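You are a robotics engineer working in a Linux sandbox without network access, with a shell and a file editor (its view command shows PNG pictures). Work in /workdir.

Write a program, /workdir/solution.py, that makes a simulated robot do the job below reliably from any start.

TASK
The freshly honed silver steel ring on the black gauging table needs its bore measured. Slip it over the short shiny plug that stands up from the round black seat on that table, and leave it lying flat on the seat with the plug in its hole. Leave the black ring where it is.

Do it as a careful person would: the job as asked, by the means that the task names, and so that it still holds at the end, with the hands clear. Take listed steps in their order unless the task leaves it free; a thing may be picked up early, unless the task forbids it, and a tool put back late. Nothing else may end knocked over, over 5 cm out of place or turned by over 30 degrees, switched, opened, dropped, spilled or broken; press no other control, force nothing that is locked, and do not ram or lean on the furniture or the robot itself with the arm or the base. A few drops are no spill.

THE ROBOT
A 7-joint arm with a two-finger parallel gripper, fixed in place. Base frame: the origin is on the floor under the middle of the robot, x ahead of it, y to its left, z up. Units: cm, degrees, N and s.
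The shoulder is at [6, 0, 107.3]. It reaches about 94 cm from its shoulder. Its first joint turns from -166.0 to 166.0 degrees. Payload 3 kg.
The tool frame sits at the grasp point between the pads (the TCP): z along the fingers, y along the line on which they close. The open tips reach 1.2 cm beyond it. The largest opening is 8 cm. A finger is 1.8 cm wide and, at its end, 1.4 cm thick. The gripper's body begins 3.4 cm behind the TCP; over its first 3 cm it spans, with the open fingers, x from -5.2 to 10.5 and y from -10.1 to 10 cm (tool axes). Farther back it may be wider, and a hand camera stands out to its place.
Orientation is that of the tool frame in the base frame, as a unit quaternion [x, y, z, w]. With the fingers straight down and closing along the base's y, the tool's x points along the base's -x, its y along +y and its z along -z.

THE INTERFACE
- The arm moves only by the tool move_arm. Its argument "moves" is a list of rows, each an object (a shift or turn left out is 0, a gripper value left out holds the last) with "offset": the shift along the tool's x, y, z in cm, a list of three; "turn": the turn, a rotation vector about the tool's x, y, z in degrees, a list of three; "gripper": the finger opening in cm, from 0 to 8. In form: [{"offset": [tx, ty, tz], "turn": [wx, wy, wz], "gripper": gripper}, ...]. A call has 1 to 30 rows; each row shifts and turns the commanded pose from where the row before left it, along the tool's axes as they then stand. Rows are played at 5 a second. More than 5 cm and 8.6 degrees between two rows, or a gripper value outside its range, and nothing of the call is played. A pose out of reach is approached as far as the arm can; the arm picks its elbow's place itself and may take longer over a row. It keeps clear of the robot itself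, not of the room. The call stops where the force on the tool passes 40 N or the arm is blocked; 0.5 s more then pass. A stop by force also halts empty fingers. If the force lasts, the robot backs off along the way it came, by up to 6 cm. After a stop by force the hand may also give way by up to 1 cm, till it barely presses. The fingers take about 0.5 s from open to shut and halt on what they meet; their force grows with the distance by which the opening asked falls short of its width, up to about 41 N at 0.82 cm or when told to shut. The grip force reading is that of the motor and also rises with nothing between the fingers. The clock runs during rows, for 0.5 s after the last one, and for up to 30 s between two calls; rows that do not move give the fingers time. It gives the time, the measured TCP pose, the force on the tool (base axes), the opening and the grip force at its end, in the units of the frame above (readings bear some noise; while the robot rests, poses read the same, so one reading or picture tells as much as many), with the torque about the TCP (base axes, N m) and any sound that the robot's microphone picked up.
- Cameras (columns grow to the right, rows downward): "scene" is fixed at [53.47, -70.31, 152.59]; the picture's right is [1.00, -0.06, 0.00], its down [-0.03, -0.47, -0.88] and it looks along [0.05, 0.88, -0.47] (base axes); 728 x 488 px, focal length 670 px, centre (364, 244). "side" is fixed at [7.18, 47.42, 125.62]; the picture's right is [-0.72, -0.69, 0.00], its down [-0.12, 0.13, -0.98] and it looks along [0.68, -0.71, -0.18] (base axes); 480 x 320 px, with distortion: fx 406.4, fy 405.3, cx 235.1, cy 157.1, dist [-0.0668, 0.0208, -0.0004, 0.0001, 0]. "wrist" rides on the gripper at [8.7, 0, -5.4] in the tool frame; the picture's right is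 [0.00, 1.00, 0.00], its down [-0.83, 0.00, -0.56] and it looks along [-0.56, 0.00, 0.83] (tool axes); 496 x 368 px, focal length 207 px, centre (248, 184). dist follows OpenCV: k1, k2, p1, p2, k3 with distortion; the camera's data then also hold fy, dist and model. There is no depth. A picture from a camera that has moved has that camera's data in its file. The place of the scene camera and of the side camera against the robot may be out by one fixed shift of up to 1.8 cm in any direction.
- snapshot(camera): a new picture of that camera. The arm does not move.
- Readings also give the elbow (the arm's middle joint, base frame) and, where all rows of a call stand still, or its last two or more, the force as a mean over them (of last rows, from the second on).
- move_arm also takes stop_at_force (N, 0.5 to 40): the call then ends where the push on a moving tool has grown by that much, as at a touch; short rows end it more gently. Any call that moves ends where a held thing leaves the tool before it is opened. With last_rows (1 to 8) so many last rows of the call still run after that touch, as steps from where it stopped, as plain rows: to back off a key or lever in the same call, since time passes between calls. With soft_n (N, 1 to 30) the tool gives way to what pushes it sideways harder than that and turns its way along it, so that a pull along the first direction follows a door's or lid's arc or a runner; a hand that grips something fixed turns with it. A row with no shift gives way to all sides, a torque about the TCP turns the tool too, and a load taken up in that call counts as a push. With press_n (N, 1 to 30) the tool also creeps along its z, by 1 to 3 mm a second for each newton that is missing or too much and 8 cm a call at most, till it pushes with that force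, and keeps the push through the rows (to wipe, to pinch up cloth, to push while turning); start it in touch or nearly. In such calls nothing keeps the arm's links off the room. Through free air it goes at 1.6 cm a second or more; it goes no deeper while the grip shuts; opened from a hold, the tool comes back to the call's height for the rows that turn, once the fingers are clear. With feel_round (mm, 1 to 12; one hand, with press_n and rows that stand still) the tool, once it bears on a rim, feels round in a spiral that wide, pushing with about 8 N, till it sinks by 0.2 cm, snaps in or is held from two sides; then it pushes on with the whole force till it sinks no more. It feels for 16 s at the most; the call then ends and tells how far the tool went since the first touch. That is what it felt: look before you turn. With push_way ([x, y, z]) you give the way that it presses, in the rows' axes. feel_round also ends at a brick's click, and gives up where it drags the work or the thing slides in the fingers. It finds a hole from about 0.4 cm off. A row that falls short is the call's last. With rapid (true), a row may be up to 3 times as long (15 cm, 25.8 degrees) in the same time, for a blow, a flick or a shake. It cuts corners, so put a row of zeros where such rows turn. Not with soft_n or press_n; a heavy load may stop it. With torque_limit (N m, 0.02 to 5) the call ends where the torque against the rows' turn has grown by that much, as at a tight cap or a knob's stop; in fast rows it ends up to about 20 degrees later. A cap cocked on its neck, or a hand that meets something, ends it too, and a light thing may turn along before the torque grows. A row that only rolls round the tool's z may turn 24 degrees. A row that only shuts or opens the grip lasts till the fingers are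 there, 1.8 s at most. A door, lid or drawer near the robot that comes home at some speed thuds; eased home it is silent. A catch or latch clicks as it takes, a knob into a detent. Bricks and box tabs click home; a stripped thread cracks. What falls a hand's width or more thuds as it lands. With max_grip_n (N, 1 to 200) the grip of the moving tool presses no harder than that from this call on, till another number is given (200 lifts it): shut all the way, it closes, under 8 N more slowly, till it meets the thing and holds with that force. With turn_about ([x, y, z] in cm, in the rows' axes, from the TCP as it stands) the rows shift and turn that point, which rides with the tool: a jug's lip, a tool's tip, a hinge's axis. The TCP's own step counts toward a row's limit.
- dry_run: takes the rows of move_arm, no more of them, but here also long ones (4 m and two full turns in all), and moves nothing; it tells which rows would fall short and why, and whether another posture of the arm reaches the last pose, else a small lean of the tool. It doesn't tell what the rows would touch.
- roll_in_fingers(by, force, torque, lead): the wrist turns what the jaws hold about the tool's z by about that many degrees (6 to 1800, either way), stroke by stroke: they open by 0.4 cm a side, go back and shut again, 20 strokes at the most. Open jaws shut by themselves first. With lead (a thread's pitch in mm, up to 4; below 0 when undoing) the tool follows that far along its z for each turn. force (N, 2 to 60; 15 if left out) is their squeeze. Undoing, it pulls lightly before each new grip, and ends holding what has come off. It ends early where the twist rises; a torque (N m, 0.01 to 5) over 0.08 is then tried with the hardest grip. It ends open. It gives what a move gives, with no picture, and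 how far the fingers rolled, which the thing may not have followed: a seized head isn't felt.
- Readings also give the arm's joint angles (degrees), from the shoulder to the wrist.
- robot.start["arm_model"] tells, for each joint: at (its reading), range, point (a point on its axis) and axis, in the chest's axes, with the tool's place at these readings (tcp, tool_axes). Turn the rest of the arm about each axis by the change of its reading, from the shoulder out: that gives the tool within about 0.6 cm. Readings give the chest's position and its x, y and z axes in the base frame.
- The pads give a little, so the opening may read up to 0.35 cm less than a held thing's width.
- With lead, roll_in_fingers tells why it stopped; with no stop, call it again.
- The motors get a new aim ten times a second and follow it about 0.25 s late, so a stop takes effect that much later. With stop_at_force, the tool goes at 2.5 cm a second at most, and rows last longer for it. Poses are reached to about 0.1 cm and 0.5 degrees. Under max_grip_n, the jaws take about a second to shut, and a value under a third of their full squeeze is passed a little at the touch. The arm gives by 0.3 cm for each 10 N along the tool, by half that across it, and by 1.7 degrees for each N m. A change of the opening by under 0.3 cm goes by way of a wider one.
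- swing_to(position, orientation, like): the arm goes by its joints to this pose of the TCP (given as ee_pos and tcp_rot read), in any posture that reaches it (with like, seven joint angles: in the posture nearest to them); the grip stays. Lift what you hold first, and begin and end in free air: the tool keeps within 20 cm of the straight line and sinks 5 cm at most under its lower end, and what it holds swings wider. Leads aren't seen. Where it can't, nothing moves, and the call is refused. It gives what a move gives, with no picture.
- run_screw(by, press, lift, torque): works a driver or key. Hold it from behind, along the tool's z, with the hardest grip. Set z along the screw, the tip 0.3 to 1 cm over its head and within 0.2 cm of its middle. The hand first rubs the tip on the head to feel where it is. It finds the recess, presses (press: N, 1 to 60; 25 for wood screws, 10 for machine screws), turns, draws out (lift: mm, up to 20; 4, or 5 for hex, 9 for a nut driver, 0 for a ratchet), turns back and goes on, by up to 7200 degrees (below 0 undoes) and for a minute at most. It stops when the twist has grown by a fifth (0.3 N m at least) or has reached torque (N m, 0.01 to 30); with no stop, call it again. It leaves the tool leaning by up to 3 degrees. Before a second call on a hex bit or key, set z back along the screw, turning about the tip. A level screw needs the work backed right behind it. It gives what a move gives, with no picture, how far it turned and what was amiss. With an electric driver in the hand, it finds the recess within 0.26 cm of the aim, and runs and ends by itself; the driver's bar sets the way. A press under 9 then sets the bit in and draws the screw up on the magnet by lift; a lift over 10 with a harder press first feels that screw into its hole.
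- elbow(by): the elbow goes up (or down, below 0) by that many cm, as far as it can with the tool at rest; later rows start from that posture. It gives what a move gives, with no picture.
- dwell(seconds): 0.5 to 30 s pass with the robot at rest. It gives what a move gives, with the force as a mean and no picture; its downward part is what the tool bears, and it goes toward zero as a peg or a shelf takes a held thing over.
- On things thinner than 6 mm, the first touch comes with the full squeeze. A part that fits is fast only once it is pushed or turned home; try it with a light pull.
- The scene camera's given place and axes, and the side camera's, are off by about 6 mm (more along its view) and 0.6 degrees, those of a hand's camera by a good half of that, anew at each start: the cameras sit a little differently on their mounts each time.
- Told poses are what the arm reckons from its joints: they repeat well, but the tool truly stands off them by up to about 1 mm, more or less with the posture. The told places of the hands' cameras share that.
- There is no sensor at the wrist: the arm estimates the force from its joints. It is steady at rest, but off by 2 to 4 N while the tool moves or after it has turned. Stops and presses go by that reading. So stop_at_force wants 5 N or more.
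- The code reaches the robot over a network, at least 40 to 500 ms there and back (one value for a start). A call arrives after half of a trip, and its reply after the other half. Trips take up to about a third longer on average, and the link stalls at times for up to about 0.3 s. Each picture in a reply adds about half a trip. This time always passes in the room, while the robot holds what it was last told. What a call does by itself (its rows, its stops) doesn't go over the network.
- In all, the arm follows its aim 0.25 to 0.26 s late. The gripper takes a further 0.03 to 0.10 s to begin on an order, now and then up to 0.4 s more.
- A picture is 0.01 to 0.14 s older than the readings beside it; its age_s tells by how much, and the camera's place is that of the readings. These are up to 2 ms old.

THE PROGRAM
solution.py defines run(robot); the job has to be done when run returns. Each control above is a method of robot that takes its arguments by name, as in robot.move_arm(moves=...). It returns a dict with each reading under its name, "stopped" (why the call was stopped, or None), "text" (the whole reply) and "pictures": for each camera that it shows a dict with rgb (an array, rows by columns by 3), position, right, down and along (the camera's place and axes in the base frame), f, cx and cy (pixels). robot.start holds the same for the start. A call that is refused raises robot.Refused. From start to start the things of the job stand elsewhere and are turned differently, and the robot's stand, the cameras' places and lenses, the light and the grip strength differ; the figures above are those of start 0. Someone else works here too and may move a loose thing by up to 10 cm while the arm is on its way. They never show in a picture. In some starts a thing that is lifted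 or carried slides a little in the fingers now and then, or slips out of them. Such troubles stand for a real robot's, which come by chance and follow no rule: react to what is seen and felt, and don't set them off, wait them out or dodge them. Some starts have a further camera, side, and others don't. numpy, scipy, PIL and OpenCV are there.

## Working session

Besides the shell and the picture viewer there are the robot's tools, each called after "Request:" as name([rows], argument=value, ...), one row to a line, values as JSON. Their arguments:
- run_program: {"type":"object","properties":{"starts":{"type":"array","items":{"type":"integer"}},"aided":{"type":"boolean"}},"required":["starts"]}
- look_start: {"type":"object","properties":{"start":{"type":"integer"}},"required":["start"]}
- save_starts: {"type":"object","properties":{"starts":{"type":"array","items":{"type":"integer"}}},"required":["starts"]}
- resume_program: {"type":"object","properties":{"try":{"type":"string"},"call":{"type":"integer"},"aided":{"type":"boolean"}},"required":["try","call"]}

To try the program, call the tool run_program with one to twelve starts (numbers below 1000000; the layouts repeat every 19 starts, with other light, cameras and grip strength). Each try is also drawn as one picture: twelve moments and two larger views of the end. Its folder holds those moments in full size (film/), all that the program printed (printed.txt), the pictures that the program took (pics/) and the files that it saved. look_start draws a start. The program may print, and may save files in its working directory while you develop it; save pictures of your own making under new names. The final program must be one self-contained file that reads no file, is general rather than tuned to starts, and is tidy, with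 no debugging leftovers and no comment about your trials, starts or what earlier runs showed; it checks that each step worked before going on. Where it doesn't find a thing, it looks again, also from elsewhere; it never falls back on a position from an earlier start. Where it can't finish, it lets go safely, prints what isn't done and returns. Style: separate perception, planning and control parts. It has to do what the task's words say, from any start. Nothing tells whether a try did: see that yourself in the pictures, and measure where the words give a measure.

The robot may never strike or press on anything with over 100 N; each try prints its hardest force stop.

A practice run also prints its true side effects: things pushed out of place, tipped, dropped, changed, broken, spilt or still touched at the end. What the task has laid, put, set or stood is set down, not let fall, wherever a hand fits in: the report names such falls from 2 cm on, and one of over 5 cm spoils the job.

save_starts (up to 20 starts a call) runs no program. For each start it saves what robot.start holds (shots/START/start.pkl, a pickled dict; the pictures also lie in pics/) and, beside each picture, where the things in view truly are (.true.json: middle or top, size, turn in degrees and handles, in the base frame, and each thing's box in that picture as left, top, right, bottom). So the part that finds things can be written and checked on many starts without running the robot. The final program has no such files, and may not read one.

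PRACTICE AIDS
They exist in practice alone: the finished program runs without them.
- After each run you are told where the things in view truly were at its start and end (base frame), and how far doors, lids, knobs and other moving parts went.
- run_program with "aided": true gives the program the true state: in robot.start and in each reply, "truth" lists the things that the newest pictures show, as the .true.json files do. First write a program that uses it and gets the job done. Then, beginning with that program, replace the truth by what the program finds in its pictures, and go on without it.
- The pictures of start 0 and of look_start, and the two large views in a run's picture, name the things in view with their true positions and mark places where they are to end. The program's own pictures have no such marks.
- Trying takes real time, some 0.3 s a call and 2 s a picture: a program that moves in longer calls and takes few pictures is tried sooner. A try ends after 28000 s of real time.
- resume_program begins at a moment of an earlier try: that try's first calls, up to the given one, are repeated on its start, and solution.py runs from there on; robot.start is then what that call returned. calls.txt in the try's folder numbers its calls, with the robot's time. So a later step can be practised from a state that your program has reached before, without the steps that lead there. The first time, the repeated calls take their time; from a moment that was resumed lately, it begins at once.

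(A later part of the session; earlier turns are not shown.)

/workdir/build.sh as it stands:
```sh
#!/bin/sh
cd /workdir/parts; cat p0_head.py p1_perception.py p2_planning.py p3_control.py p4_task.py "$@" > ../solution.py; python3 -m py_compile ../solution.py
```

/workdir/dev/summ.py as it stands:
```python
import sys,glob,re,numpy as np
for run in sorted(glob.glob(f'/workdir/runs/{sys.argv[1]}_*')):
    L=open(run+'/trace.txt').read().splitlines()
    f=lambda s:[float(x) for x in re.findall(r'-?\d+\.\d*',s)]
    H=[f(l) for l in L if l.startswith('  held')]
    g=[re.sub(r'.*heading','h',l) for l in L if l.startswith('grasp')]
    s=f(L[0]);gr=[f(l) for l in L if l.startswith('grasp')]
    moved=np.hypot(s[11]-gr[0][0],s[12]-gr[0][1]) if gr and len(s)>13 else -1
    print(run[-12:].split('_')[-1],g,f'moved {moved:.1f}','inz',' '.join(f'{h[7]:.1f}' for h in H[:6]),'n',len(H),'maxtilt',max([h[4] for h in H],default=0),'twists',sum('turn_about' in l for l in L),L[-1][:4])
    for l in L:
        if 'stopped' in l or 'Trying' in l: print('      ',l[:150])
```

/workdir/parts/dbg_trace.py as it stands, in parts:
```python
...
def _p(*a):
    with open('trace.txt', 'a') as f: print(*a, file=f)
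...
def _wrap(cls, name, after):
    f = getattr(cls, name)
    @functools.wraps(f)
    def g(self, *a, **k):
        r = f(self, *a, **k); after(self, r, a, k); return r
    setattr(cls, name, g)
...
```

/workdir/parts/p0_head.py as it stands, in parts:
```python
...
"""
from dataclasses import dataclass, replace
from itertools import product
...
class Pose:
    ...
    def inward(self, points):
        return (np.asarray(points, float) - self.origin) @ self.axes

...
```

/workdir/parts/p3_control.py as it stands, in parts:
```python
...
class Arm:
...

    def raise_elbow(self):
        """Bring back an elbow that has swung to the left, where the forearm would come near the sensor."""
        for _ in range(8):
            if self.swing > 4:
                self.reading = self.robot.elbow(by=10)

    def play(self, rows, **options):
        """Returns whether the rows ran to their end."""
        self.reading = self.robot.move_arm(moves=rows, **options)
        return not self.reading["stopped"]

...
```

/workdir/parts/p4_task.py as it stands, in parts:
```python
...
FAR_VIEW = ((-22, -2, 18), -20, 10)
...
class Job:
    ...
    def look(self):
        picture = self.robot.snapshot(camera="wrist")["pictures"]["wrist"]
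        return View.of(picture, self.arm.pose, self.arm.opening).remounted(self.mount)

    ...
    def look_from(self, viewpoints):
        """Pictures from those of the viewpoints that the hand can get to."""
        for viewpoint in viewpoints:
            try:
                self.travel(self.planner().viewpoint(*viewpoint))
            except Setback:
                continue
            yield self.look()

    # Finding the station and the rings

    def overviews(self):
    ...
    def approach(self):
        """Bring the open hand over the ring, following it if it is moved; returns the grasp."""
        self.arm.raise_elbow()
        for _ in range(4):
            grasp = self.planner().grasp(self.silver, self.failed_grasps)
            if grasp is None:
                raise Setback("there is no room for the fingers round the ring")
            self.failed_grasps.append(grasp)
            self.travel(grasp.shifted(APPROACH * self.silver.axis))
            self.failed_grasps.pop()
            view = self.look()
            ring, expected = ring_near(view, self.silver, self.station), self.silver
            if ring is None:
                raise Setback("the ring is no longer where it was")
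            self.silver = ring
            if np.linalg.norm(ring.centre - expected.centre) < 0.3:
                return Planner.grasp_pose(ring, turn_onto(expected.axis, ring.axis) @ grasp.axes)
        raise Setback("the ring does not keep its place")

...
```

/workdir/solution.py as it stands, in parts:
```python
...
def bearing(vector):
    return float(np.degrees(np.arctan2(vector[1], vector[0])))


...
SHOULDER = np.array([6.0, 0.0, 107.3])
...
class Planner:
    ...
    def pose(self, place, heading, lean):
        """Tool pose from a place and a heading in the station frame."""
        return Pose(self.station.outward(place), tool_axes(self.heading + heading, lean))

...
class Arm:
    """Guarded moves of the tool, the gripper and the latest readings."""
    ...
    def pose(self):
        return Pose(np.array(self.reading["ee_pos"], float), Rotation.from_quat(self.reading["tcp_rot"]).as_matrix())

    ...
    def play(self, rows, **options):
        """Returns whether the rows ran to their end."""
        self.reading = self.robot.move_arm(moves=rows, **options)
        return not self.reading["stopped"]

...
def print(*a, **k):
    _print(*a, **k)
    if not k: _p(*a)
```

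Request:
run_program(starts=[100,101,102,103,104,105,106,107,108,109,110,111])

```text
start 100: the program ran to its end; ended at 109 s after 49 calls; force stops 0; side effects: none; picture: runs/015_start100/film.png
truly, at the start (base frame, cm): honed ring middle [74.5, 7.2, 96.6], turned 0.0 degrees; air gauge nest top [81.1, 1.4, 97.5], turned 0.0 degrees; master ring middle [70.5, 17.7, 96.6], turned 0.0 degrees
truly, at the end (base frame, cm): honed ring middle [81.1, 1.4, 98.6], turned 20.0 degrees; air gauge nest top [81.1, 1.4, 97.5], turned 0.0 degrees; gauge button middle [86.0, -12.8, 99.9], slid to -0.0 (shut 0.0, open 0.4); master ring middle [70.5, 17.7, 96.6], turned 0.0 degrees; zero button middle [89.0, -20.2, 99.9], slid to -0.0 (shut 0.0, open 0.4); gauge air valve middle [70.2, -3.0, 76.6], turned to 0.0 degrees (shut 0.0, open 90.0)
truly, parts that move: gauge button slides from 0 (shut) to 4 (open) mm: -0 at the start, -0 to -0 on the way, -0 at the end; zero button slides from 0 (shut) to 4 (open) mm: -0 at the start, -0 to -0 on the way, -0 at the end; gauge air valve turns from 0 (shut) to 90 (open) degrees: 0 at the start, 0 to 0 on the way, 0 at the end
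Done: the silver ring lies flat on the seat with the plug in its bore.

start 101: the program ran to its end; ended at 131 s after 49 calls; force stops 0; side effects: none; picture: runs/015_start101/film.png
truly, at the start (base frame, cm): honed ring middle [74.5, 6.3, 96.6], turned 0.0 degrees; air gauge nest top [81.1, 1.4, 97.5], turned 0.0 degrees; master ring middle [70.5, 16.8, 96.6], turned 0.0 degrees
truly, at the end (base frame, cm): honed ring middle [81.1, 1.4, 98.6], turned 21.0 degrees; air gauge nest top [81.1, 1.4, 97.5], turned 0.0 degrees; gauge button middle [86.0, -12.8, 99.9], slid to -0.0 (shut 0.0, open 0.4); master ring middle [70.5, 16.8, 96.6], turned 0.0 degrees; zero button middle [89.0, -20.2, 99.9], slid to -0.0 (shut 0.0, open 0.4); gauge air valve middle [70.2, -3.0, 76.6], turned to 0.0 degrees (shut 0.0, open 90.0)
truly, parts that move: gauge button slides from 0 (shut) to 4 (open) mm: -0 at the start, -0 to -0 on the way, -0 at the end; zero button slides from 0 (shut) to 4 (open) mm: -0 at the start, -0 to -0 on the way, -0 at the end; gauge air valve turns from 0 (shut) to 90 (open) degrees: 0 at the start, 0 to 0 on the way, 0 at the end
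Done: the silver ring lies flat on the seat with the plug in its bore.

start 102: the program ran to its end; ended at 103 s after 43 calls; force stops 0; side effects: none; picture: runs/015_start102/film.png
truly, at the start (base frame, cm): honed ring middle [50.5, 54.9, 96.6], turned 45.0 degrees; air gauge nest top [59.9, 54.8, 97.5], turned 45.0 degrees; master ring middle [40.2, 59.5, 96.6], turned 45.0 degrees
truly, at the end (base frame, cm): honed ring middle [59.9, 54.8, 98.6], turned 64.0 degrees; air gauge nest top [59.9, 54.8, 97.5], turned 45.0 degrees; gauge button middle [73.4, 48.2, 99.9], slid to -0.0 (shut 0.0, open 0.4); zero button middle [80.8, 45.1, 99.9], slid to -0.0 (shut 0.0, open 0.4); master ring middle [40.2, 59.5, 96.6], turned 45.0 degrees; gauge air valve middle [55.3, 44.0, 76.6], turned to 0.0 degrees (shut 0.0, open 90.0)
truly, parts that move: gauge button slides from 0 (shut) to 4 (open) mm: -0 at the start, -0 to -0 on the way, -0 at the end; zero button slides from 0 (shut) to 4 (open) mm: -0 at the start, -0 to -0 on the way, -0 at the end; gauge air valve turns from 0 (shut) to 90 (open) degrees: 0 at the start, 0 to 0 on the way, 0 at the end
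Done: the silver ring lies flat on the seat with the plug in its bore.

start 103: the program ran to its end; ended at 111 s after 49 calls; force stops 0; side effects: none; picture: runs/015_start103/film.png
truly, at the start (base frame, cm): honed ring middle [69.5, 7.8, 96.6], turned 0.0 degrees; air gauge nest top [76.1, 1.4, 97.5], turned 0.0 degrees; master ring middle [65.5, 18.3, 96.6], turned 0.0 degrees
truly, at the end (base frame, cm): honed ring middle [76.1, 1.4, 98.6], turned 10.0 degrees; air gauge nest top [76.1, 1.4, 97.5], turned 0.0 degrees; gauge button middle [81.0, -12.8, 99.9], slid to -0.0 (shut 0.0, open 0.4); zero button middle [84.0, -20.2, 99.9], slid to -0.0 (shut 0.0, open 0.4); master ring middle [65.5, 18.3, 96.6], turned 0.0 degrees; gauge air valve middle [65.2, -3.0, 76.6], turned to 0.0 degrees (shut 0.0, open 90.0)
truly, parts that move: gauge button slides from 0 (shut) to 4 (open) mm: -0 at the start, -0 to -0 on the way, -0 at the end; zero button slides from 0 (shut) to 4 (open) mm: -0 at the start, -0 to -0 on the way, -0 at the end; gauge air valve turns from 0 (shut) to 90 (open) degrees: 0 at the start, 0 to 0 on the way, 0 at the end
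Done: the silver ring lies flat on the seat with the plug in its bore.

start 104: the program ran to its end; ended at 102 s after 39 calls; force stops 0; side effects: none; picture: runs/015_start104/film.png
truly, at the start (base frame, cm): honed ring middle [74.5, 8.8, 96.6], turned 0.0 degrees; air gauge nest top [81.1, 1.4, 97.5], turned 0.0 degrees; master ring middle [70.5, 19.3, 96.6], turned 0.0 degrees
truly, at the end (base frame, cm): honed ring middle [81.1, 1.4, 98.6], turned 20.0 degrees; air gauge nest top [81.1, 1.4, 97.5], turned 0.0 degrees; gauge button middle [86.0, -12.8, 99.9], slid to -0.0 (shut 0.0, open 0.4); zero button middle [89.0, -20.2, 99.9], slid to -0.0 (shut 0.0, open 0.4); master ring middle [70.5, 19.3, 96.6], turned 0.0 degrees; gauge air valve middle [70.2, -3.0, 76.6], turned to 0.0 degrees (shut 0.0, open 90.0)
truly, parts that move: gauge button slides from 0 (shut) to 4 (open) mm: -0 at the start, -0 to -0 on the way, -0 at the end; zero button slides from 0 (shut) to 4 (open) mm: -0 at the start, -0 to -0 on the way, -0 at the end; gauge air valve turns from 0 (shut) to 90 (open) degrees: 0 at the start, 0 to 0 on the way, 0 at the end
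Done: the silver ring lies flat on the seat with the plug in its bore.

start 105: the program ran to its end; ended at 114 s after 41 calls; force stops 0; side effects: none; picture: runs/015_start105/film.png
truly, at the start (base frame, cm): honed ring middle [57.4, -55.1, 96.6], turned -45.0 degrees; air gauge nest top [58.4, -63.4, 97.5], turned -45.0 degrees
truly, at the end (base frame, cm): honed ring middle [58.4, -63.4, 98.6], turned -35.0 degrees; air gauge nest top [58.4, -63.4, 97.5], turned -45.0 degrees; gauge button middle [51.8, -76.9, 99.9], slid to -0.0 (shut 0.0, open 0.4); master ring middle [62.0, -44.8, 96.6], turned -45.0 degrees; zero button middle [48.7, -84.3, 99.9], slid to -0.0 (shut 0.0, open 0.4); gauge air valve middle [47.5, -58.8, 76.6], turned to 0.0 degrees (shut 0.0, open 90.0)
truly, parts that move: gauge button slides from 0 (shut) to 4 (open) mm: -0 at the start, -0 to -0 on the way, -0 at the end; zero button slides from 0 (shut) to 4 (open) mm: -0 at the start, -0 to -0 on the way, -0 at the end; gauge air valve turns from 0 (shut) to 90 (open) degrees: 0 at the start, 0 to 0 on the way, 0 at the end
Done: the silver ring lies flat on the seat with the plug in its bore.

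start 106: the program ran to its end; ended at 108 s after 40 calls; force stops 0; side effects: none; picture: runs/015_start106/film.png
truly, at the start (base frame, cm): honed ring middle [79.5, 9.2, 96.6], turned 0.0 degrees; air gauge nest top [86.1, 1.4, 97.5], turned 0.0 degrees
truly, at the end (base frame, cm): honed ring middle [86.1, 1.4, 98.6], turned 21.0 degrees; air gauge nest top [86.1, 1.4, 97.5], turned 0.0 degrees; gauge button middle [91.0, -12.8, 99.9], slid to -0.0 (shut 0.0, open 0.4); zero button middle [94.0, -20.2, 99.9], slid to -0.0 (shut 0.0, open 0.4); master ring middle [75.5, 19.7, 96.6], turned 0.0 degrees; gauge air valve middle [75.2, -3.0, 76.6], turned to 0.0 degrees (shut 0.0, open 90.0)
truly, parts that move: gauge button slides from 0 (shut) to 4 (open) mm: -0 at the start, -0 to -0 on the way, -0 at the end; gauge air valve turns from 0 (shut) to 90 (open) degrees: 0 at the start, 0 to 0 on the way, 0 at the end; zero button slides from 0 (shut) to 4 (open) mm: -0 at the start, -0 to -0 on the way, -0 at the end
Done: the silver ring lies flat on the seat with the plug in its bore.

start 107: the program ran to its end; ended at 124 s after 41 calls; force stops 0; side effects: none; picture: runs/015_start107/film.png
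truly, at the start (base frame, cm): honed ring middle [69.5, 8.8, 96.6], turned 0.0 degrees; air gauge nest top [76.1, 1.4, 97.5], turned 0.0 degrees
truly, at the end (base frame, cm): honed ring middle [76.1, 1.4, 98.6], turned 20.0 degrees; air gauge nest top [76.1, 1.4, 97.5], turned 0.0 degrees; gauge button middle [81.0, -12.8, 99.9], slid to -0.0 (shut 0.0, open 0.4); zero button middle [84.0, -20.2, 99.9], slid to -0.0 (shut 0.0, open 0.4); master ring middle [65.5, 19.3, 96.6], turned 0.0 degrees; gauge air valve middle [65.2, -3.0, 76.6], turned to 0.0 degrees (shut 0.0, open 90.0)
truly, parts that move: gauge button slides from 0 (shut) to 4 (open) mm: -0 at the start, -0 to -0 on the way, -0 at the end; gauge air valve turns from 0 (shut) to 90 (open) degrees: 0 at the start, 0 to 0 on the way, 0 at the end; zero button slides from 0 (shut) to 4 (open) mm: -0 at the start, -0 to -0 on the way, -0 at the end
Done: the silver ring lies flat on the seat with the plug in its bore.

start 108: the program ran to its end; ended at 95 s after 39 calls; force stops 0; side effects: none; picture: runs/015_start108/film.png
truly, at the start (base frame, cm): honed ring middle [69.5, 8.1, 96.6], turned 0.0 degrees; air gauge nest top [76.1, 1.4, 97.5], turned 0.0 degrees; master ring middle [65.5, 18.6, 96.6], turned 0.0 degrees
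truly, at the end (base frame, cm): honed ring middle [76.1, 1.4, 98.6], turned 10.0 degrees; air gauge nest top [76.1, 1.4, 97.5], turned 0.0 degrees; gauge button middle [81.0, -12.8, 99.9], slid to -0.0 (shut 0.0, open 0.4); zero button middle [84.0, -20.2, 99.9], slid to -0.0 (shut 0.0, open 0.4); master ring middle [65.5, 18.6, 96.6], turned 0.0 degrees; gauge air valve middle [65.2, -3.0, 76.6], turned to 0.0 degrees (shut 0.0, open 90.0)
truly, parts that move: gauge button slides from 0 (shut) to 4 (open) mm: -0 at the start, -0 to -0 on the way, -0 at the end; zero button slides from 0 (shut) to 4 (open) mm: -0 at the start, -0 to -0 on the way, -0 at the end; gauge air valve turns from 0 (shut) to 90 (open) degrees: 0 at the start, 0 to 0 on the way, 0 at the end
Done: the silver ring lies flat on the seat with the plug in its bore.

start 109: the program ran to its end; ended at 99 s after 39 calls; force stops 0; side effects: none; picture: runs/015_start109/film.png
truly, at the start (base frame, cm): honed ring middle [69.5, 10.2, 96.6], turned 0.0 degrees; air gauge nest top [76.1, 1.4, 97.5], turned 0.0 degrees; gauge button middle [81.0, -12.8, 99.9], slid to -0.0 (shut 0.0, open 0.4); zero button middle [84.0, -20.2, 99.9], slid to -0.0 (shut 0.0, open 0.4)
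truly, at the end (base frame, cm): honed ring middle [76.1, 1.4, 98.6], turned 19.0 degrees; air gauge nest top [76.1, 1.4, 97.5], turned 0.0 degrees; gauge button middle [81.0, -12.8, 99.9], slid to -0.0 (shut 0.0, open 0.4); zero button middle [84.0, -20.2, 99.9], slid to -0.0 (shut 0.0, open 0.4); master ring middle [65.5, 20.7, 96.6], turned 0.0 degrees; gauge air valve middle [65.2, -3.0, 76.6], turned to 0.0 degrees (shut 0.0, open 90.0)
truly, parts that move: gauge button slides from 0 (shut) to 4 (open) mm: -0 at the start, -0 to -0 on the way, -0 at the end; zero button slides from 0 (shut) to 4 (open) mm: -0 at the start, -0 to -0 on the way, -0 at the end; gauge air valve turns from 0 (shut) to 90 (open) degrees: 0 at the start, 0 to 0 on the way, 0 at the end
Done: the silver ring lies flat on the seat with the plug in its bore.

start 110: the program ran to its end; ended at 111 s after 47 calls; force stops 0; side effects: none; picture: runs/015_start110/film.png
truly, at the start (base frame, cm): honed ring middle [59.0, -46.4, 96.6], turned -45.0 degrees; air gauge nest top [58.4, -56.4, 97.5], turned -45.0 degrees
truly, at the end (base frame, cm): honed ring middle [58.4, -56.4, 98.6], turned -15.0 degrees; air gauge nest top [58.4, -56.4, 97.5], turned -45.0 degrees; gauge button middle [51.8, -69.9, 99.9], slid to -0.0 (shut 0.0, open 0.4); zero button middle [48.7, -77.2, 99.9], slid to -0.0 (shut 0.0, open 0.4); master ring middle [63.6, -36.1, 96.6], turned -45.0 degrees; gauge air valve middle [47.5, -51.8, 76.6], turned to 0.0 degrees (shut 0.0, open 90.0)
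truly, parts that move: gauge button slides from 0 (shut) to 4 (open) mm: -0 at the start, -0 to -0 on the way, -0 at the end; zero button slides from 0 (shut) to 4 (open) mm: -0 at the start, -0 to -0 on the way, -0 at the end; gauge air valve turns from 0 (shut) to 90 (open) degrees: 0 at the start, 0 to 0 on the way, 0 at the end
Done: the silver ring lies flat on the seat with the plug in its bore.

start 111: the program ran to its end; ended at 109 s after 41 calls; force stops 0; side effects: none; picture: runs/015_start111/film.png
truly, at the start (base frame, cm): honed ring middle [58.8, -46.5, 96.6], turned -45.0 degrees; air gauge nest top [58.4, -56.4, 97.5], turned -45.0 degrees
truly, at the end (base frame, cm): honed ring middle [58.4, -56.4, 98.6], turned -25.0 degrees; air gauge nest top [58.4, -56.4, 97.5], turned -45.0 degrees; gauge button middle [51.8, -69.9, 99.9], slid to -0.0 (shut 0.0, open 0.4); zero button middle [48.6, -77.2, 99.9], slid to -0.0 (shut 0.0, open 0.4); master ring middle [63.4, -36.3, 96.6], turned -45.0 degrees; gauge air valve middle [47.5, -51.8, 76.6], turned to 0.0 degrees (shut 0.0, open 90.0)
truly, parts that move: gauge button slides from 0 (shut) to 4 (open) mm: -0 at the start, -0 to -0 on the way, -0 at the end; zero button slides from 0 (shut) to 4 (open) mm: -0 at the start, -0 to -0 on the way, -0 at the end; gauge air valve turns from 0 (shut) to 90 (open) degrees: 0 at the start, 0 to 0 on the way, 0 at the end
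Done: the silver ring lies flat on the seat with the plug in its bore.
```

```bash
cd /workdir; python3 dev/summ.py 015
```

```text
start100 ['h -35 lean 10 room [1.96] swing 12 59.1'] moved 0.1 inz 1.1 1.1 1.0 1.1 1.1 1.1 n 11 maxtilt 0.4 twists 1 Done
start101 ['h -35 lean 15 room [1.91] swing 9 67.0'] moved 0.0 inz 1.2 1.2 1.2 1.1 1.1 1.1 n 11 maxtilt 1.2 twists 1 Done
start102 ['h -40 lean 5 room [1.94] swing -2 45.3'] moved 0.1 inz 1.0 1.1 1.0 1.0 1.0 1.0 n 12 maxtilt 0.7 twists 2 Done
start103 ['h -40 lean 10 room [1.78] swing 8 56.9'] moved 0.0 inz 1.0 1.0 1.0 1.0 1.1 1.0 n 11 maxtilt 0.5 twists 1 Done
start104 ['h -45 lean 10 room [1.8] swing 3 49.0'] moved 0.1 inz 1.0 1.0 1.1 1.0 1.1 1.1 n 10 maxtilt 0.5 twists 1 Done
start105 ['h -35 lean 15 room [1.82] swing -1 48.2'] moved 0.1 inz 1.1 1.0 1.1 1.1 1.1 1.1 n 11 maxtilt 0.4 twists 2 Done
start106 ['h -45 lean 10 room [1.91] swing 3 59.5'] moved 0.1 inz 1.1 1.1 1.6 1.6 1.6 1.6 n 10 maxtilt 0.5 twists 1 Done
start107 ['h -40 lean 5 room [2.4] swing -22 59.7'] moved 0.0 inz 1.0 1.0 1.0 1.0 1.0 1.0 n 11 maxtilt 0.5 twists 2 Done
start108 ['h -40 lean 10 room [1.94] swing 3 46.8'] moved 0.1 inz 1.1 1.1 1.1 1.1 1.1 1.1 n 10 maxtilt 1.5 twists 1 Done
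start109 ['h -40 lean 5 room [1.59] swing 0 46.5'] moved 0.1 inz 1.0 1.1 1.0 1.1 1.1 1.0 n 10 maxtilt 0.4 twists 1 Done
start110 ['h -45 lean 10 room [1.22] swing 10 62.4'] moved 0.0 inz 1.0 1.0 1.0 1.0 1.0 1.0 n 10 maxtilt 0.4 twists 1 Done
start111 ['h -45 lean 10 room [1.61] swing 0 50.1'] moved 0.0 inz 1.0 1.0 1.0 1.0 1.0 1.0 n 11 maxtilt 0.5 twists 1 Done
```

```bash
cd /workdir; cp solution.py /tmp/sol_015.py; cat > parts/dbg_elbow.py <<'E'

def run(robot):
    arm = Arm(robot)
    def show(t):
        r = arm.reading
        print(t, r['time'], round(arm.swing, 1), r['joint angles'], r['elbow'], r['stopped'], 'out of reach' in r['text'])
    arm.play([{}]); show('start'); 
    for by in (10, 10, 30, 3, 3, 1, 1, 0.5, 0.5):
        try: arm.reading = robot.elbow(by=by); show(by)
        except robot.Refused as e: print(by, e)
    q = list(arm.reading['joint angles']); q[0] = bearing(arm.pose.origin - SHOULDER); q[2] = 0; q[4] = 0
    arm.reading = robot.swing_to(position=arm.reading['ee_pos'], orientation=arm.reading['tcp_rot'], like=q); show('swing'); print(arm.reading['text'][-200:])
E
./build.sh dbg_elbow.py
```

```text
(no output)
```

Request:
resume_program(try="015_start100", call=10, aided=true)

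```text
start 100: the program ran to its end; ended at 53 s after 11 calls; force stops 0; side effects: none; picture: runs/016_start100/film.png
truly, at the start (base frame, cm): honed ring middle [74.5, 7.2, 96.6], turned 0.0 degrees; air gauge nest top [81.1, 1.4, 97.5], turned 0.0 degrees; master ring middle [70.5, 17.7, 96.6], turned 0.0 degrees
truly, at the end (base frame, cm): honed ring middle [74.5, 7.2, 96.6], turned 0.0 degrees; air gauge nest top [81.1, 1.4, 97.5], turned 0.0 degrees; master ring middle [70.5, 17.7, 96.6], turned 0.0 degrees; gauge button middle [86.0, -12.8, 99.9], slid to -0.0 (shut 0.0, open 0.4); zero button middle [89.0, -20.2, 99.9], slid to -0.0 (shut 0.0, open 0.4); gauge air valve middle [70.2, -3.0, 76.6], turned to 0.0 degrees (shut 0.0, open 90.0)
truly, parts that move: gauge button slides from 0 (shut) to 4 (open) mm: -0 at the start, -0 to -0 on the way, -0 at the end; zero button slides from 0 (shut) to 4 (open) mm: -0 at the start, -0 to -0 on the way, -0 at the end; gauge air valve turns from 0 (shut) to 90 (open) degrees: 0 at the start, 0 to 0 on the way, 0 at the end
start 43.9 10.8 [22.9, 22.9, -25.4, 90.9, 11.7, 63.9, -12.6] [25.0, 4.2, 133.48] None False
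10 44.8 10.8 [22.9, 22.9, -25.4, 90.9, 11.7, 63.9, -12.6] [25.0, 4.2, 133.48] None True
10 45.6 10.8 [22.9, 22.9, -25.4, 90.9, 11.7, 63.9, -12.6] [25.0, 4.2, 133.48] None True
30 46.5 10.8 [22.9, 22.9, -25.4, 90.9, 11.7, 63.9, -12.6] [25.0, 4.2, 133.48] None True
3 47.4 10.8 [22.9, 22.9, -25.4, 90.9, 11.7, 63.9, -12.6] [25.0, 4.2, 133.48] None True
3 48.2 10.8 [22.9, 22.9, -25.4, 90.9, 11.7, 63.9, -12.6] [25.0, 4.2, 133.48] None True
1 49.1 10.8 [22.9, 22.9, -25.4, 90.9, 11.7, 63.9, -12.6] [25.0, 4.2, 133.48] None False
1 50.0 10.8 [22.9, 22.9, -25.4, 90.9, 11.7, 63.9, -12.6] [25.0, 4.2, 133.48] None False
0.5 50.8 10.8 [22.9, 22.9, -25.4, 90.9, 11.7, 63.9, -12.6] [25.0, 4.2, 133.48] None False
0.5 51.7 10.8 [22.9, 22.9, -25.4, 90.9, 11.7, 63.9, -12.6] [25.0, 4.2, 133.48] None False
swing 53.2 0.6 [2.5, 21.1, -1.1, 91.0, 1.0, 63.2, -6.3] [25.0, 0.71, 133.8] None False

grasp_force: 0.0
joint angles: [2.5, 21.1, -1.1, 91.0, 1.0, 63.2, -6.3]
elbow: [25.0, 0.71, 133.8]
chest position: [0.01, 0.01, 107.29]
chest axes: [[1.0, 0.0, 0.0], [0.0, 1.0, 0.0], [0.0, 0.0, 1.0]]
```

```bash
cd /workdir; python3 - <<'E'
p='parts/p3_control.py';s=open(p).read()
a=s.index('    def raise_elbow');b=s.index('    def play(')
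s=s[:a]+'''    def straighten(self):
        """In free air, bring the elbow into the upright plane through the hand; that keeps the forearm narrow."""
        like = list(self.reading["joint angles"])
        like[0], like[2], like[4] = bearing(self.pose.origin - SHOULDER), 0, 0
        with suppress(self.robot.Refused):
            self.reading = self.robot.swing_to(position=self.reading["ee_pos"], orientation=self.reading["tcp_rot"],
                                               like=like)

'''+s[b:]
open(p,'w').write(s)
p='parts/p4_task.py';s=open(p).read()
s=s.replace("        self.arm.raise_elbow()\n","")
s=s.replace('''                continue
            yield self.look()
''','''                continue
            if viewpoint == FAR_VIEW:
                self.arm.straighten()
            yield self.look()
''')
open(p,'w').write(s)
p='parts/p0_head.py';s=open(p).read()
s=s.replace("from dataclasses","from contextlib import suppress\nfrom dataclasses")
open(p,'w').write(s)
p='parts/dbg_trace.py';s=open(p).read()
s+='''
_wrap(Arm, 'straighten', lambda s, r, a, k: _S.append((s.reading['joint angles'], s.reading['stopped'])))
_S = []
_wrap(Job, 'withdraw', lambda s, r, a, k: _p('straight', _S, 'end', s.station and s.station.inward(s.arm.pose.origin)))
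'''
open(p,'w').write(s)
p='dev/summ.py';s=open(p).read()
s=s.replace("    moved=np.hypot(s[11]-gr[0][0],s[12]-gr[0][1]) if gr and len(s)>13 else -1","    lay=LAY[int(run.split('start')[-1])%19];moved=np.hypot(lay[0]-gr[0][0],lay[1]-gr[0][1]) if gr else -1")
s=s.replace("for run in","LAY=[(-1.66,12.97),(-4.51,6.46),(-4.38,6.72),(-4.03,7.96),(-4.64,6.4),(-3.95,7.85),(-4.28,7.02),(-3.58,8.69),(-3.72,8.41),(-3.35,9.33),(-4.16,7.25),(-3.2,9.7),(-3.35,9.33),(-3.61,8.68),(-2.82,10.63),(-3.36,9.44),(-3.5,9.27),(-4.64,6.4),(-4.64,6.4)]\nfor run in",1)
s=s.replace("L[-1][:4])","[l[:4] for l in L if l[:4] in ('Done','Not ')])")
open(p,'w').write(s)
E
./build.sh dbg_trace.py; python3 dev/summ.py 015 | grep -o 'moved [0-9.]*' | tr '\n' ' '; python3 dev/summ.py 010 | grep -o 'moved [0-9.]*' | tr '\n' ' '
```

```text
moved 0.1 moved 0.1 moved 0.2 moved 0.1 moved 0.2 moved 0.1 moved 0.1 moved 0.1 moved 0.1 moved 0.1 moved 0.0 moved 0.1 moved 0.0 moved 0.1 moved 0.2 moved 0.0 moved 0.1 moved 0.1 moved 0.1 moved 0.1 
```

Request:
run_program(starts=[112,113,114,115,116,117,118,133,128,125,121,129])

```text
start 112: the program ran to its end; ended at 108 s after 40 calls; force stops 0; side effects: none; picture: runs/017_start112/film.png
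truly, at the start (base frame, cm): honed ring middle [74.4, 5.6, 96.6], turned 0.0 degrees; air gauge nest top [81.1, 1.4, 97.5], turned 0.0 degrees; master ring middle [70.5, 16.1, 96.6], turned 0.0 degrees
truly, at the end (base frame, cm): honed ring middle [81.1, 1.4, 98.6], turned 0.0 degrees; air gauge nest top [81.1, 1.4, 97.5], turned 0.0 degrees; gauge button middle [86.0, -12.8, 99.9], slid to -0.0 (shut 0.0, open 0.4); master ring middle [70.5, 16.1, 96.6], turned 0.0 degrees; zero button middle [89.0, -20.2, 99.9], slid to -0.0 (shut 0.0, open 0.4); gauge air valve middle [70.2, -3.0, 76.6], turned to 0.0 degrees (shut 0.0, open 90.0)
truly, parts that move: gauge button slides from 0 (shut) to 4 (open) mm: -0 at the start, -0 to -0 on the way, -0 at the end; zero button slides from 0 (shut) to 4 (open) mm: -0 at the start, -0 to -0 on the way, -0 at the end; gauge air valve turns from 0 (shut) to 90 (open) degrees: 0 at the start, 0 to 0 on the way, 0 at the end
Done: the silver ring lies flat on the seat with the plug in its bore.

start 113: the program ran to its end; ended at 106 s after 42 calls; force stops 0; side effects: none; picture: runs/017_start113/film.png
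truly, at the start (base frame, cm): honed ring middle [74.4, 5.6, 96.6], turned 0.0 degrees; air gauge nest top [81.1, 1.4, 97.5], turned 0.0 degrees
truly, at the end (base frame, cm): honed ring middle [81.1, 1.4, 98.6], turned 1.0 degrees; air gauge nest top [81.1, 1.4, 97.5], turned 0.0 degrees; gauge button middle [86.0, -12.8, 99.9], slid to -0.0 (shut 0.0, open 0.4); master ring middle [70.5, 16.1, 96.6], turned 0.0 degrees; zero button middle [89.0, -20.2, 99.9], slid to -0.0 (shut 0.0, open 0.4); gauge air valve middle [70.2, -3.0, 76.6], turned to 0.0 degrees (shut 0.0, open 90.0)
truly, parts that move: gauge button slides from 0 (shut) to 4 (open) mm: -0 at the start, -0 to -0 on the way, -0 at the end; zero button slides from 0 (shut) to 4 (open) mm: -0 at the start, -0 to -0 on the way, -0 at the end; gauge air valve turns from 0 (shut) to 90 (open) degrees: 0 at the start, 0 to 0 on the way, 0 at the end
Done: the silver ring lies flat on the seat with the plug in its bore.

start 114: the program ran to its end; ended at 115 s after 47 calls; force stops 0; side effects: none; picture: runs/017_start114/film.png
truly, at the start (base frame, cm): honed ring middle [79.7, 12.8, 96.6], turned -87.0 degrees; air gauge nest top [86.1, 1.4, 97.5], turned 0.0 degrees
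truly, at the end (base frame, cm): honed ring middle [86.1, 1.4, 98.6], turned -86.0 degrees; air gauge nest top [86.1, 1.4, 97.5], turned 0.0 degrees; gauge button middle [91.0, -12.8, 99.9], slid to -0.0 (shut 0.0, open 0.4); zero button middle [94.0, -20.2, 99.9], slid to -0.0 (shut 0.0, open 0.4); gauge air valve middle [75.2, -3.0, 76.6], turned to 0.0 degrees (shut 0.0, open 90.0); master ring middle [82.8, 22.5, 96.6], turned 0.0 degrees
truly, parts that move: gauge button slides from 0 (shut) to 4 (open) mm: -0 at the start, -0 to -0 on the way, -0 at the end; zero button slides from 0 (shut) to 4 (open) mm: -0 at the start, -0 to -0 on the way, -0 at the end; gauge air valve turns from 0 (shut) to 90 (open) degrees: 0 at the start, 0 to 0 on the way, 0 at the end
Trying again: the ring cannot be made out between the fingers.
Done: the silver ring lies flat on the seat with the plug in its bore.

start 115: the program ran to its end; ended at 99 s after 40 calls; force stops 0; side effects: none; picture: runs/017_start115/film.png
truly, at the start (base frame, cm): honed ring middle [74.5, 5.7, 96.6], turned 0.0 degrees; air gauge nest top [81.1, 1.4, 97.5], turned 0.0 degrees
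truly, at the end (base frame, cm): honed ring middle [81.1, 1.4, 98.6], turned 0.0 degrees; air gauge nest top [81.1, 1.4, 97.5], turned 0.0 degrees; gauge button middle [86.0, -12.8, 99.9], slid to -0.0 (shut 0.0, open 0.4); master ring middle [70.5, 16.2, 96.6], turned 0.0 degrees; zero button middle [89.0, -20.2, 99.9], slid to -0.0 (shut 0.0, open 0.4); gauge air valve middle [70.2, -3.0, 76.6], turned to 0.0 degrees (shut 0.0, open 90.0)
truly, parts that move: gauge button slides from 0 (shut) to 4 (open) mm: -0 at the start, -0 to -0 on the way, -0 at the end; zero button slides from 0 (shut) to 4 (open) mm: -0 at the start, -0 to -0 on the way, -0 at the end; gauge air valve turns from 0 (shut) to 90 (open) degrees: 0 at the start, 0 to 0 on the way, 0 at the end
Done: the silver ring lies flat on the seat with the plug in its bore.

start 116: the program ran to its end; ended at 123 s after 42 calls; force stops 0; side effects: none; picture: runs/017_start116/film.png
truly, at the start (base frame, cm): honed ring middle [53.4, -52.0, 96.6], turned -45.0 degrees; air gauge nest top [54.9, -59.9, 97.5], turned -45.0 degrees; master ring middle [58.0, -41.7, 96.6], turned -45.0 degrees
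truly, at the end (base frame, cm): honed ring middle [54.9, -59.9, 98.6], turned -36.0 degrees; air gauge nest top [54.9, -59.9, 97.5], turned -45.0 degrees; gauge button middle [48.3, -73.4, 99.9], slid to -0.0 (shut 0.0, open 0.4); master ring middle [58.0, -41.7, 96.6], turned -45.0 degrees; zero button middle [45.1, -80.8, 99.9], slid to -0.0 (shut 0.0, open 0.4); gauge air valve middle [44.0, -55.3, 76.6], turned to 0.0 degrees (shut 0.0, open 90.0)
truly, parts that move: gauge button slides from 0 (shut) to 4 (open) mm: -0 at the start, -0 to -0 on the way, -0 at the end; gauge air valve turns from 0 (shut) to 90 (open) degrees: 0 at the start, 0 to 0 on the way, 0 at the end; zero button slides from 0 (shut) to 4 (open) mm: -0 at the start, -0 to -0 on the way, -0 at the end
Done: the silver ring lies flat on the seat with the plug in its bore.

start 117: the program ran to its end; ended at 115 s after 42 calls; force stops 0; side effects: none; picture: runs/017_start117/film.png
truly, at the start (base frame, cm): honed ring middle [57.8, -54.6, 96.6], turned -45.0 degrees; air gauge nest top [58.4, -63.5, 97.5], turned -45.0 degrees
truly, at the end (base frame, cm): honed ring middle [58.4, -63.5, 98.6], turned -26.0 degrees; air gauge nest top [58.4, -63.5, 97.5], turned -45.0 degrees; gauge button middle [51.8, -77.0, 99.9], slid to -0.0 (shut 0.0, open 0.4); master ring middle [62.4, -44.3, 96.6], turned -45.0 degrees; zero button middle [48.6, -84.3, 99.9], slid to -0.0 (shut 0.0, open 0.4); gauge air valve middle [47.5, -58.8, 76.6], turned to 0.0 degrees (shut 0.0, open 90.0)
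truly, parts that move: gauge button slides from 0 (shut) to 4 (open) mm: -0 at the start, -0 to -0 on the way, -0 at the end; zero button slides from 0 (shut) to 4 (open) mm: -0 at the start, -0 to -0 on the way, -0 at the end; gauge air valve turns from 0 (shut) to 90 (open) degrees: 0 at the start, 0 to 0 on the way, 0 at the end
Done: the silver ring lies flat on the seat with the plug in its bore.

start 118: the program ran to its end; ended at 109 s after 42 calls; force stops 0; side effects: none; picture: runs/017_start118/film.png
truly, at the start (base frame, cm): honed ring middle [69.4, 5.6, 96.6], turned 0.0 degrees; air gauge nest top [76.1, 1.4, 97.5], turned 0.0 degrees
truly, at the end (base frame, cm): honed ring middle [76.1, 1.4, 98.6], turned 1.0 degrees; air gauge nest top [76.1, 1.4, 97.5], turned 0.0 degrees; gauge button middle [81.0, -12.8, 99.9], slid to -0.0 (shut 0.0, open 0.4); master ring middle [65.5, 16.1, 96.6], turned 0.0 degrees; zero button middle [84.0, -20.2, 99.9], slid to -0.0 (shut 0.0, open 0.4); gauge air valve middle [65.2, -3.0, 76.6], turned to 0.0 degrees (shut 0.0, open 90.0)
truly, parts that move: gauge button slides from 0 (shut) to 4 (open) mm: -0 at the start, -0 to -0 on the way, -0 at the end; zero button slides from 0 (shut) to 4 (open) mm: -0 at the start, -0 to -0 on the way, -0 at the end; gauge air valve turns from 0 (shut) to 90 (open) degrees: 0 at the start, 0 to 0 on the way, 0 at the end
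Done: the silver ring lies flat on the seat with the plug in its bore.

start 133: the program ran to its end; ended at 119 s after 42 calls; force stops 0; side effects: none; picture: runs/017_start133/film.png
truly, at the start (base frame, cm): honed ring middle [79.7, 12.8, 96.6], turned -87.0 degrees; air gauge nest top [86.1, 1.4, 97.5], turned 0.0 degrees
truly, at the end (base frame, cm): honed ring middle [86.1, 1.4, 98.6], turned -87.0 degrees; air gauge nest top [86.1, 1.4, 97.5], turned 0.0 degrees; gauge button middle [91.0, -12.8, 99.9], slid to -0.0 (shut 0.0, open 0.4); zero button middle [94.0, -20.2, 99.9], slid to -0.0 (shut 0.0, open 0.4); gauge air valve middle [75.2, -3.0, 76.6], turned to 0.0 degrees (shut 0.0, open 90.0); master ring middle [82.8, 22.5, 96.6], turned 0.0 degrees
truly, parts that move: gauge button slides from 0 (shut) to 4 (open) mm: -0 at the start, -0 to -0 on the way, -0 at the end; zero button slides from 0 (shut) to 4 (open) mm: -0 at the start, -0 to -0 on the way, -0 at the end; gauge air valve turns from 0 (shut) to 90 (open) degrees: 0 at the start, 0 to 0 on the way, 0 at the end
Done: the silver ring lies flat on the seat with the plug in its bore.

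start 128: the program ran to its end; ended at 99 s after 42 calls; force stops 0; side effects: none; picture: runs/017_start128/film.png
truly, at the start (base frame, cm): honed ring middle [69.5, 10.2, 96.6], turned 0.0 degrees; air gauge nest top [76.1, 1.4, 97.5], turned 0.0 degrees; gauge button middle [81.0, -12.8, 99.9], slid to -0.0 (shut 0.0, open 0.4); zero button middle [84.0, -20.2, 99.9], slid to -0.0 (shut 0.0, open 0.4); master ring middle [65.5, 20.7, 96.6], turned 0.0 degrees; gauge air valve middle [65.2, -3.0, 76.6], turned to 0.0 degrees (shut 0.0, open 90.0)
truly, at the end (base frame, cm): honed ring middle [76.1, 1.4, 98.6], turned -1.0 degrees; air gauge nest top [76.1, 1.4, 97.5], turned 0.0 degrees; gauge button middle [81.0, -12.8, 99.9], slid to -0.0 (shut 0.0, open 0.4); zero button middle [84.0, -20.2, 99.9], slid to -0.0 (shut 0.0, open 0.4); master ring middle [65.5, 20.7, 96.6], turned 0.0 degrees; gauge air valve middle [65.2, -3.0, 76.6], turned to 0.0 degrees (shut 0.0, open 90.0)
truly, parts that move: gauge button slides from 0 (shut) to 4 (open) mm: -0 at the start, -0 to -0 on the way, -0 at the end; zero button slides from 0 (shut) to 4 (open) mm: -0 at the start, -0 to -0 on the way, -0 at the end; gauge air valve turns from 0 (shut) to 90 (open) degrees: 0 at the start, 0 to 0 on the way, 0 at the end
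Done: the silver ring lies flat on the seat with the plug in its bore.

start 125: the program ran to its end; ended at 98 s after 38 calls; force stops 0; side effects: none; picture: runs/017_start125/film.png
truly, at the start (base frame, cm): honed ring middle [79.5, 9.2, 96.6], turned 0.0 degrees; air gauge nest top [86.1, 1.4, 97.5], turned 0.0 degrees
truly, at the end (base frame, cm): honed ring middle [86.1, 1.4, 98.6], turned 22.0 degrees; air gauge nest top [86.1, 1.4, 97.5], turned 0.0 degrees; gauge button middle [91.0, -12.8, 99.9], slid to -0.0 (shut 0.0, open 0.4); zero button middle [94.0, -20.2, 99.9], slid to -0.0 (shut 0.0, open 0.4); master ring middle [75.5, 19.7, 96.6], turned 0.0 degrees; gauge air valve middle [75.2, -3.0, 76.6], turned to 0.0 degrees (shut 0.0, open 90.0)
truly, parts that move: gauge button slides from 0 (shut) to 4 (open) mm: -0 at the start, -0 to -0 on the way, -0 at the end; zero button slides from 0 (shut) to 4 (open) mm: -0 at the start, -0 to -0 on the way, -0 at the end; gauge air valve turns from 0 (shut) to 90 (open) degrees: 0 at the start, 0 to 0 on the way, 0 at the end
Done: the silver ring lies flat on the seat with the plug in its bore.

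start 121: the program ran to its end; ended at 118 s after 40 calls; force stops 0; side effects: none; picture: runs/017_start121/film.png
truly, at the start (base frame, cm): honed ring middle [50.5, 54.9, 96.6], turned 45.0 degrees; air gauge nest top [59.9, 54.8, 97.5], turned 45.0 degrees
truly, at the end (base frame, cm): honed ring middle [59.9, 54.8, 98.6], turned 56.0 degrees; air gauge nest top [59.9, 54.8, 97.5], turned 45.0 degrees; gauge button middle [73.4, 48.2, 99.9], slid to -0.0 (shut 0.0, open 0.4); zero button middle [80.8, 45.1, 99.9], slid to -0.0 (shut 0.0, open 0.4); master ring middle [40.2, 59.5, 96.6], turned 45.0 degrees; gauge air valve middle [55.3, 44.0, 76.6], turned to 0.0 degrees (shut 0.0, open 90.0)
truly, parts that move: gauge button slides from 0 (shut) to 4 (open) mm: -0 at the start, -0 to -0 on the way, -0 at the end; zero button slides from 0 (shut) to 4 (open) mm: -0 at the start, -0 to -0 on the way, -0 at the end; gauge air valve turns from 0 (shut) to 90 (open) degrees: 0 at the start, 0 to 0 on the way, 0 at the end
Done: the silver ring lies flat on the seat with the plug in its bore.

start 129: the program ran to its end; ended at 101 s after 42 calls; force stops 0; side effects: none; picture: runs/017_start129/film.png
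truly, at the start (base frame, cm): honed ring middle [59.0, -46.4, 96.6], turned -45.0 degrees; air gauge nest top [58.4, -56.4, 97.5], turned -45.0 degrees; master ring middle [63.6, -36.1, 96.6], turned -45.0 degrees
truly, at the end (base frame, cm): honed ring middle [58.4, -56.4, 98.6], turned -4.0 degrees; air gauge nest top [58.4, -56.4, 97.5], turned -45.0 degrees; gauge button middle [51.8, -69.9, 99.9], slid to -0.0 (shut 0.0, open 0.4); zero button middle [48.7, -77.2, 99.9], slid to -0.0 (shut 0.0, open 0.4); master ring middle [63.6, -36.1, 96.6], turned -45.0 degrees; gauge air valve middle [47.5, -51.8, 76.6], turned to 0.0 degrees (shut 0.0, open 90.0)
truly, parts that move: gauge button slides from 0 (shut) to 4 (open) mm: -0 at the start, -0 to -0 on the way, -0 at the end; zero button slides from 0 (shut) to 4 (open) mm: -0 at the start, -0 to -0 on the way, -0 at the end; gauge air valve turns from 0 (shut) to 90 (open) degrees: 0 at the start, 0 to 0 on the way, 0 at the end
Done: the silver ring lies flat on the seat with the plug in its bore.
```

```bash
cd /workdir; python3 dev/summ.py 017; grep -h straight runs/017*/trace.txt
```

```text
start112 ['h -25 lean 15 room [1.92] swing 0 49.8'] moved 0.0 inz 1.1 1.1 1.1 1.1 1.1 1.1 n 10 maxtilt 0.5 twists 1 ['Done']
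start113 ['h -25 lean 15 room [1.97] swing 0 47.5'] moved 0.0 inz 1.2 1.2 1.1 1.1 1.1 1.1 n 11 maxtilt 0.5 twists 1 ['Done']
start114 ['h 0 lean 25 room [0.62] swing -5 51.4'] moved 0.1 inz 1.2 1.1 1.1 1.1 1.2 1.1 n 10 maxtilt 0.6 twists 1 ['Done']
       Trying again: the ring cannot be made out between the fingers.
start115 ['h -25 lean 15 room [1.78] swing 3 51.5'] moved 0.1 inz 1.1 1.1 1.1 1.1 1.0 1.0 n 10 maxtilt 0.6 twists 1 ['Done']
start116 ['h -30 lean 15 room [2.58] swing -1 59.0'] moved 0.1 inz 1.1 1.1 1.0 1.1 1.1 1.0 n 11 maxtilt 0.5 twists 1 ['Done']
start117 ['h -40 lean 15 room [1.31] swing 0 58.2'] moved 0.1 inz 1.1 1.0 1.0 1.0 1.1 1.1 n 11 maxtilt 1.0 twists 2 ['Done']
start118 ['h -25 lean 15 room [1.91] swing 2 54.9'] moved 0.0 inz 1.1 1.1 1.1 1.1 1.1 1.1 n 11 maxtilt 0.4 twists 1 ['Done']
start121 ['h -35 lean 5 room [2.32] swing -5 61.5'] moved 0.1 inz 1.0 1.0 1.0 1.0 1.0 1.0 n 10 maxtilt 0.5 twists 1 ['Done']
start125 ['h -45 lean 10 room [1.94] swing 3 49.4'] moved 0.1 inz 1.1 1.0 1.0 1.1 1.0 1.0 n 9 maxtilt 1.8 twists 1 ['Done']
start128 ['h 10 lean 15 room [0.97] swing 0 44.6'] moved 0.0 inz 1.1 1.0 1.0 1.0 1.1 1.1 n 11 maxtilt 0.5 twists 1 ['Done']
start129 ['h -45 lean 15 room [1.45] swing 14 49.2'] moved 0.1 inz 1.1 1.1 1.1 1.1 1.0 1.1 n 11 maxtilt 0.6 twists 1 ['Done']
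start133 ['h 0 lean 25 room [0.65] swing -2 64.3'] moved 0.1 inz 1.2 1.2 1.2 1.2 1.2 1.2 n 11 maxtilt 1.0 twists 1 ['Done']
straight [([-3.8, -5.1, -6.2, 116.9, 1.8, 58.3, -13.4], None)] end [-21.98  -2.12  18.04]
straight [([-14.9, -6.0, 4.6, 116.9, 2.9, 59.6, -14.3], None)] end [-21.96  -1.98  17.97]
straight [([-8.9, 2.4, -1.5, 109.8, 2.4, 58.1, -13.2], None)] end [-22.    -1.96  18.02]
straight [([2.8, -3.9, -11.0, 115.4, 1.3, 58.4, -11.3], None)] end [-21.98  -1.99  18.11]
straight [([-64.0, 2.9, 0.6, 108.1, 3.8, 59.8, -22.6], None)] end [-22.08  -1.98  18.08]
straight [([-59.7, 13.2, -1.9, 94.5, 3.8, 63.1, -19.5], None)] end [-22.04  -1.99  17.99]
straight [([-6.5, -14.9, -3.9, 127.0, 2.0, 58.3, -14.6], None)] end [-22.01  -2.05  18.01]
straight [([29.0, -1.4, 6.9, 113.4, 2.6, 58.3, -13.4], None)] end [-21.99  -2.05  18.09]
straight [([-0.4, 5.6, -7.4, 103.0, 2.7, 62.0, -11.3], None)] end [-21.99  -2.11  18.03]
straight [([-10.0, -12.6, -0.6, 125.0, 2.4, 57.8, -13.2], None)] end [-21.99  -1.88  18.01]
straight [([-28.3, 0.7, -30.5, 110.8, 3.1, 59.1, -16.9], None)] end [-21.94  -2.04  18.01]
straight [([-1.8, 1.9, -8.9, 108.4, 3.1, 60.1, -14.8], None)] end [-21.99  -1.99  18.09]
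```

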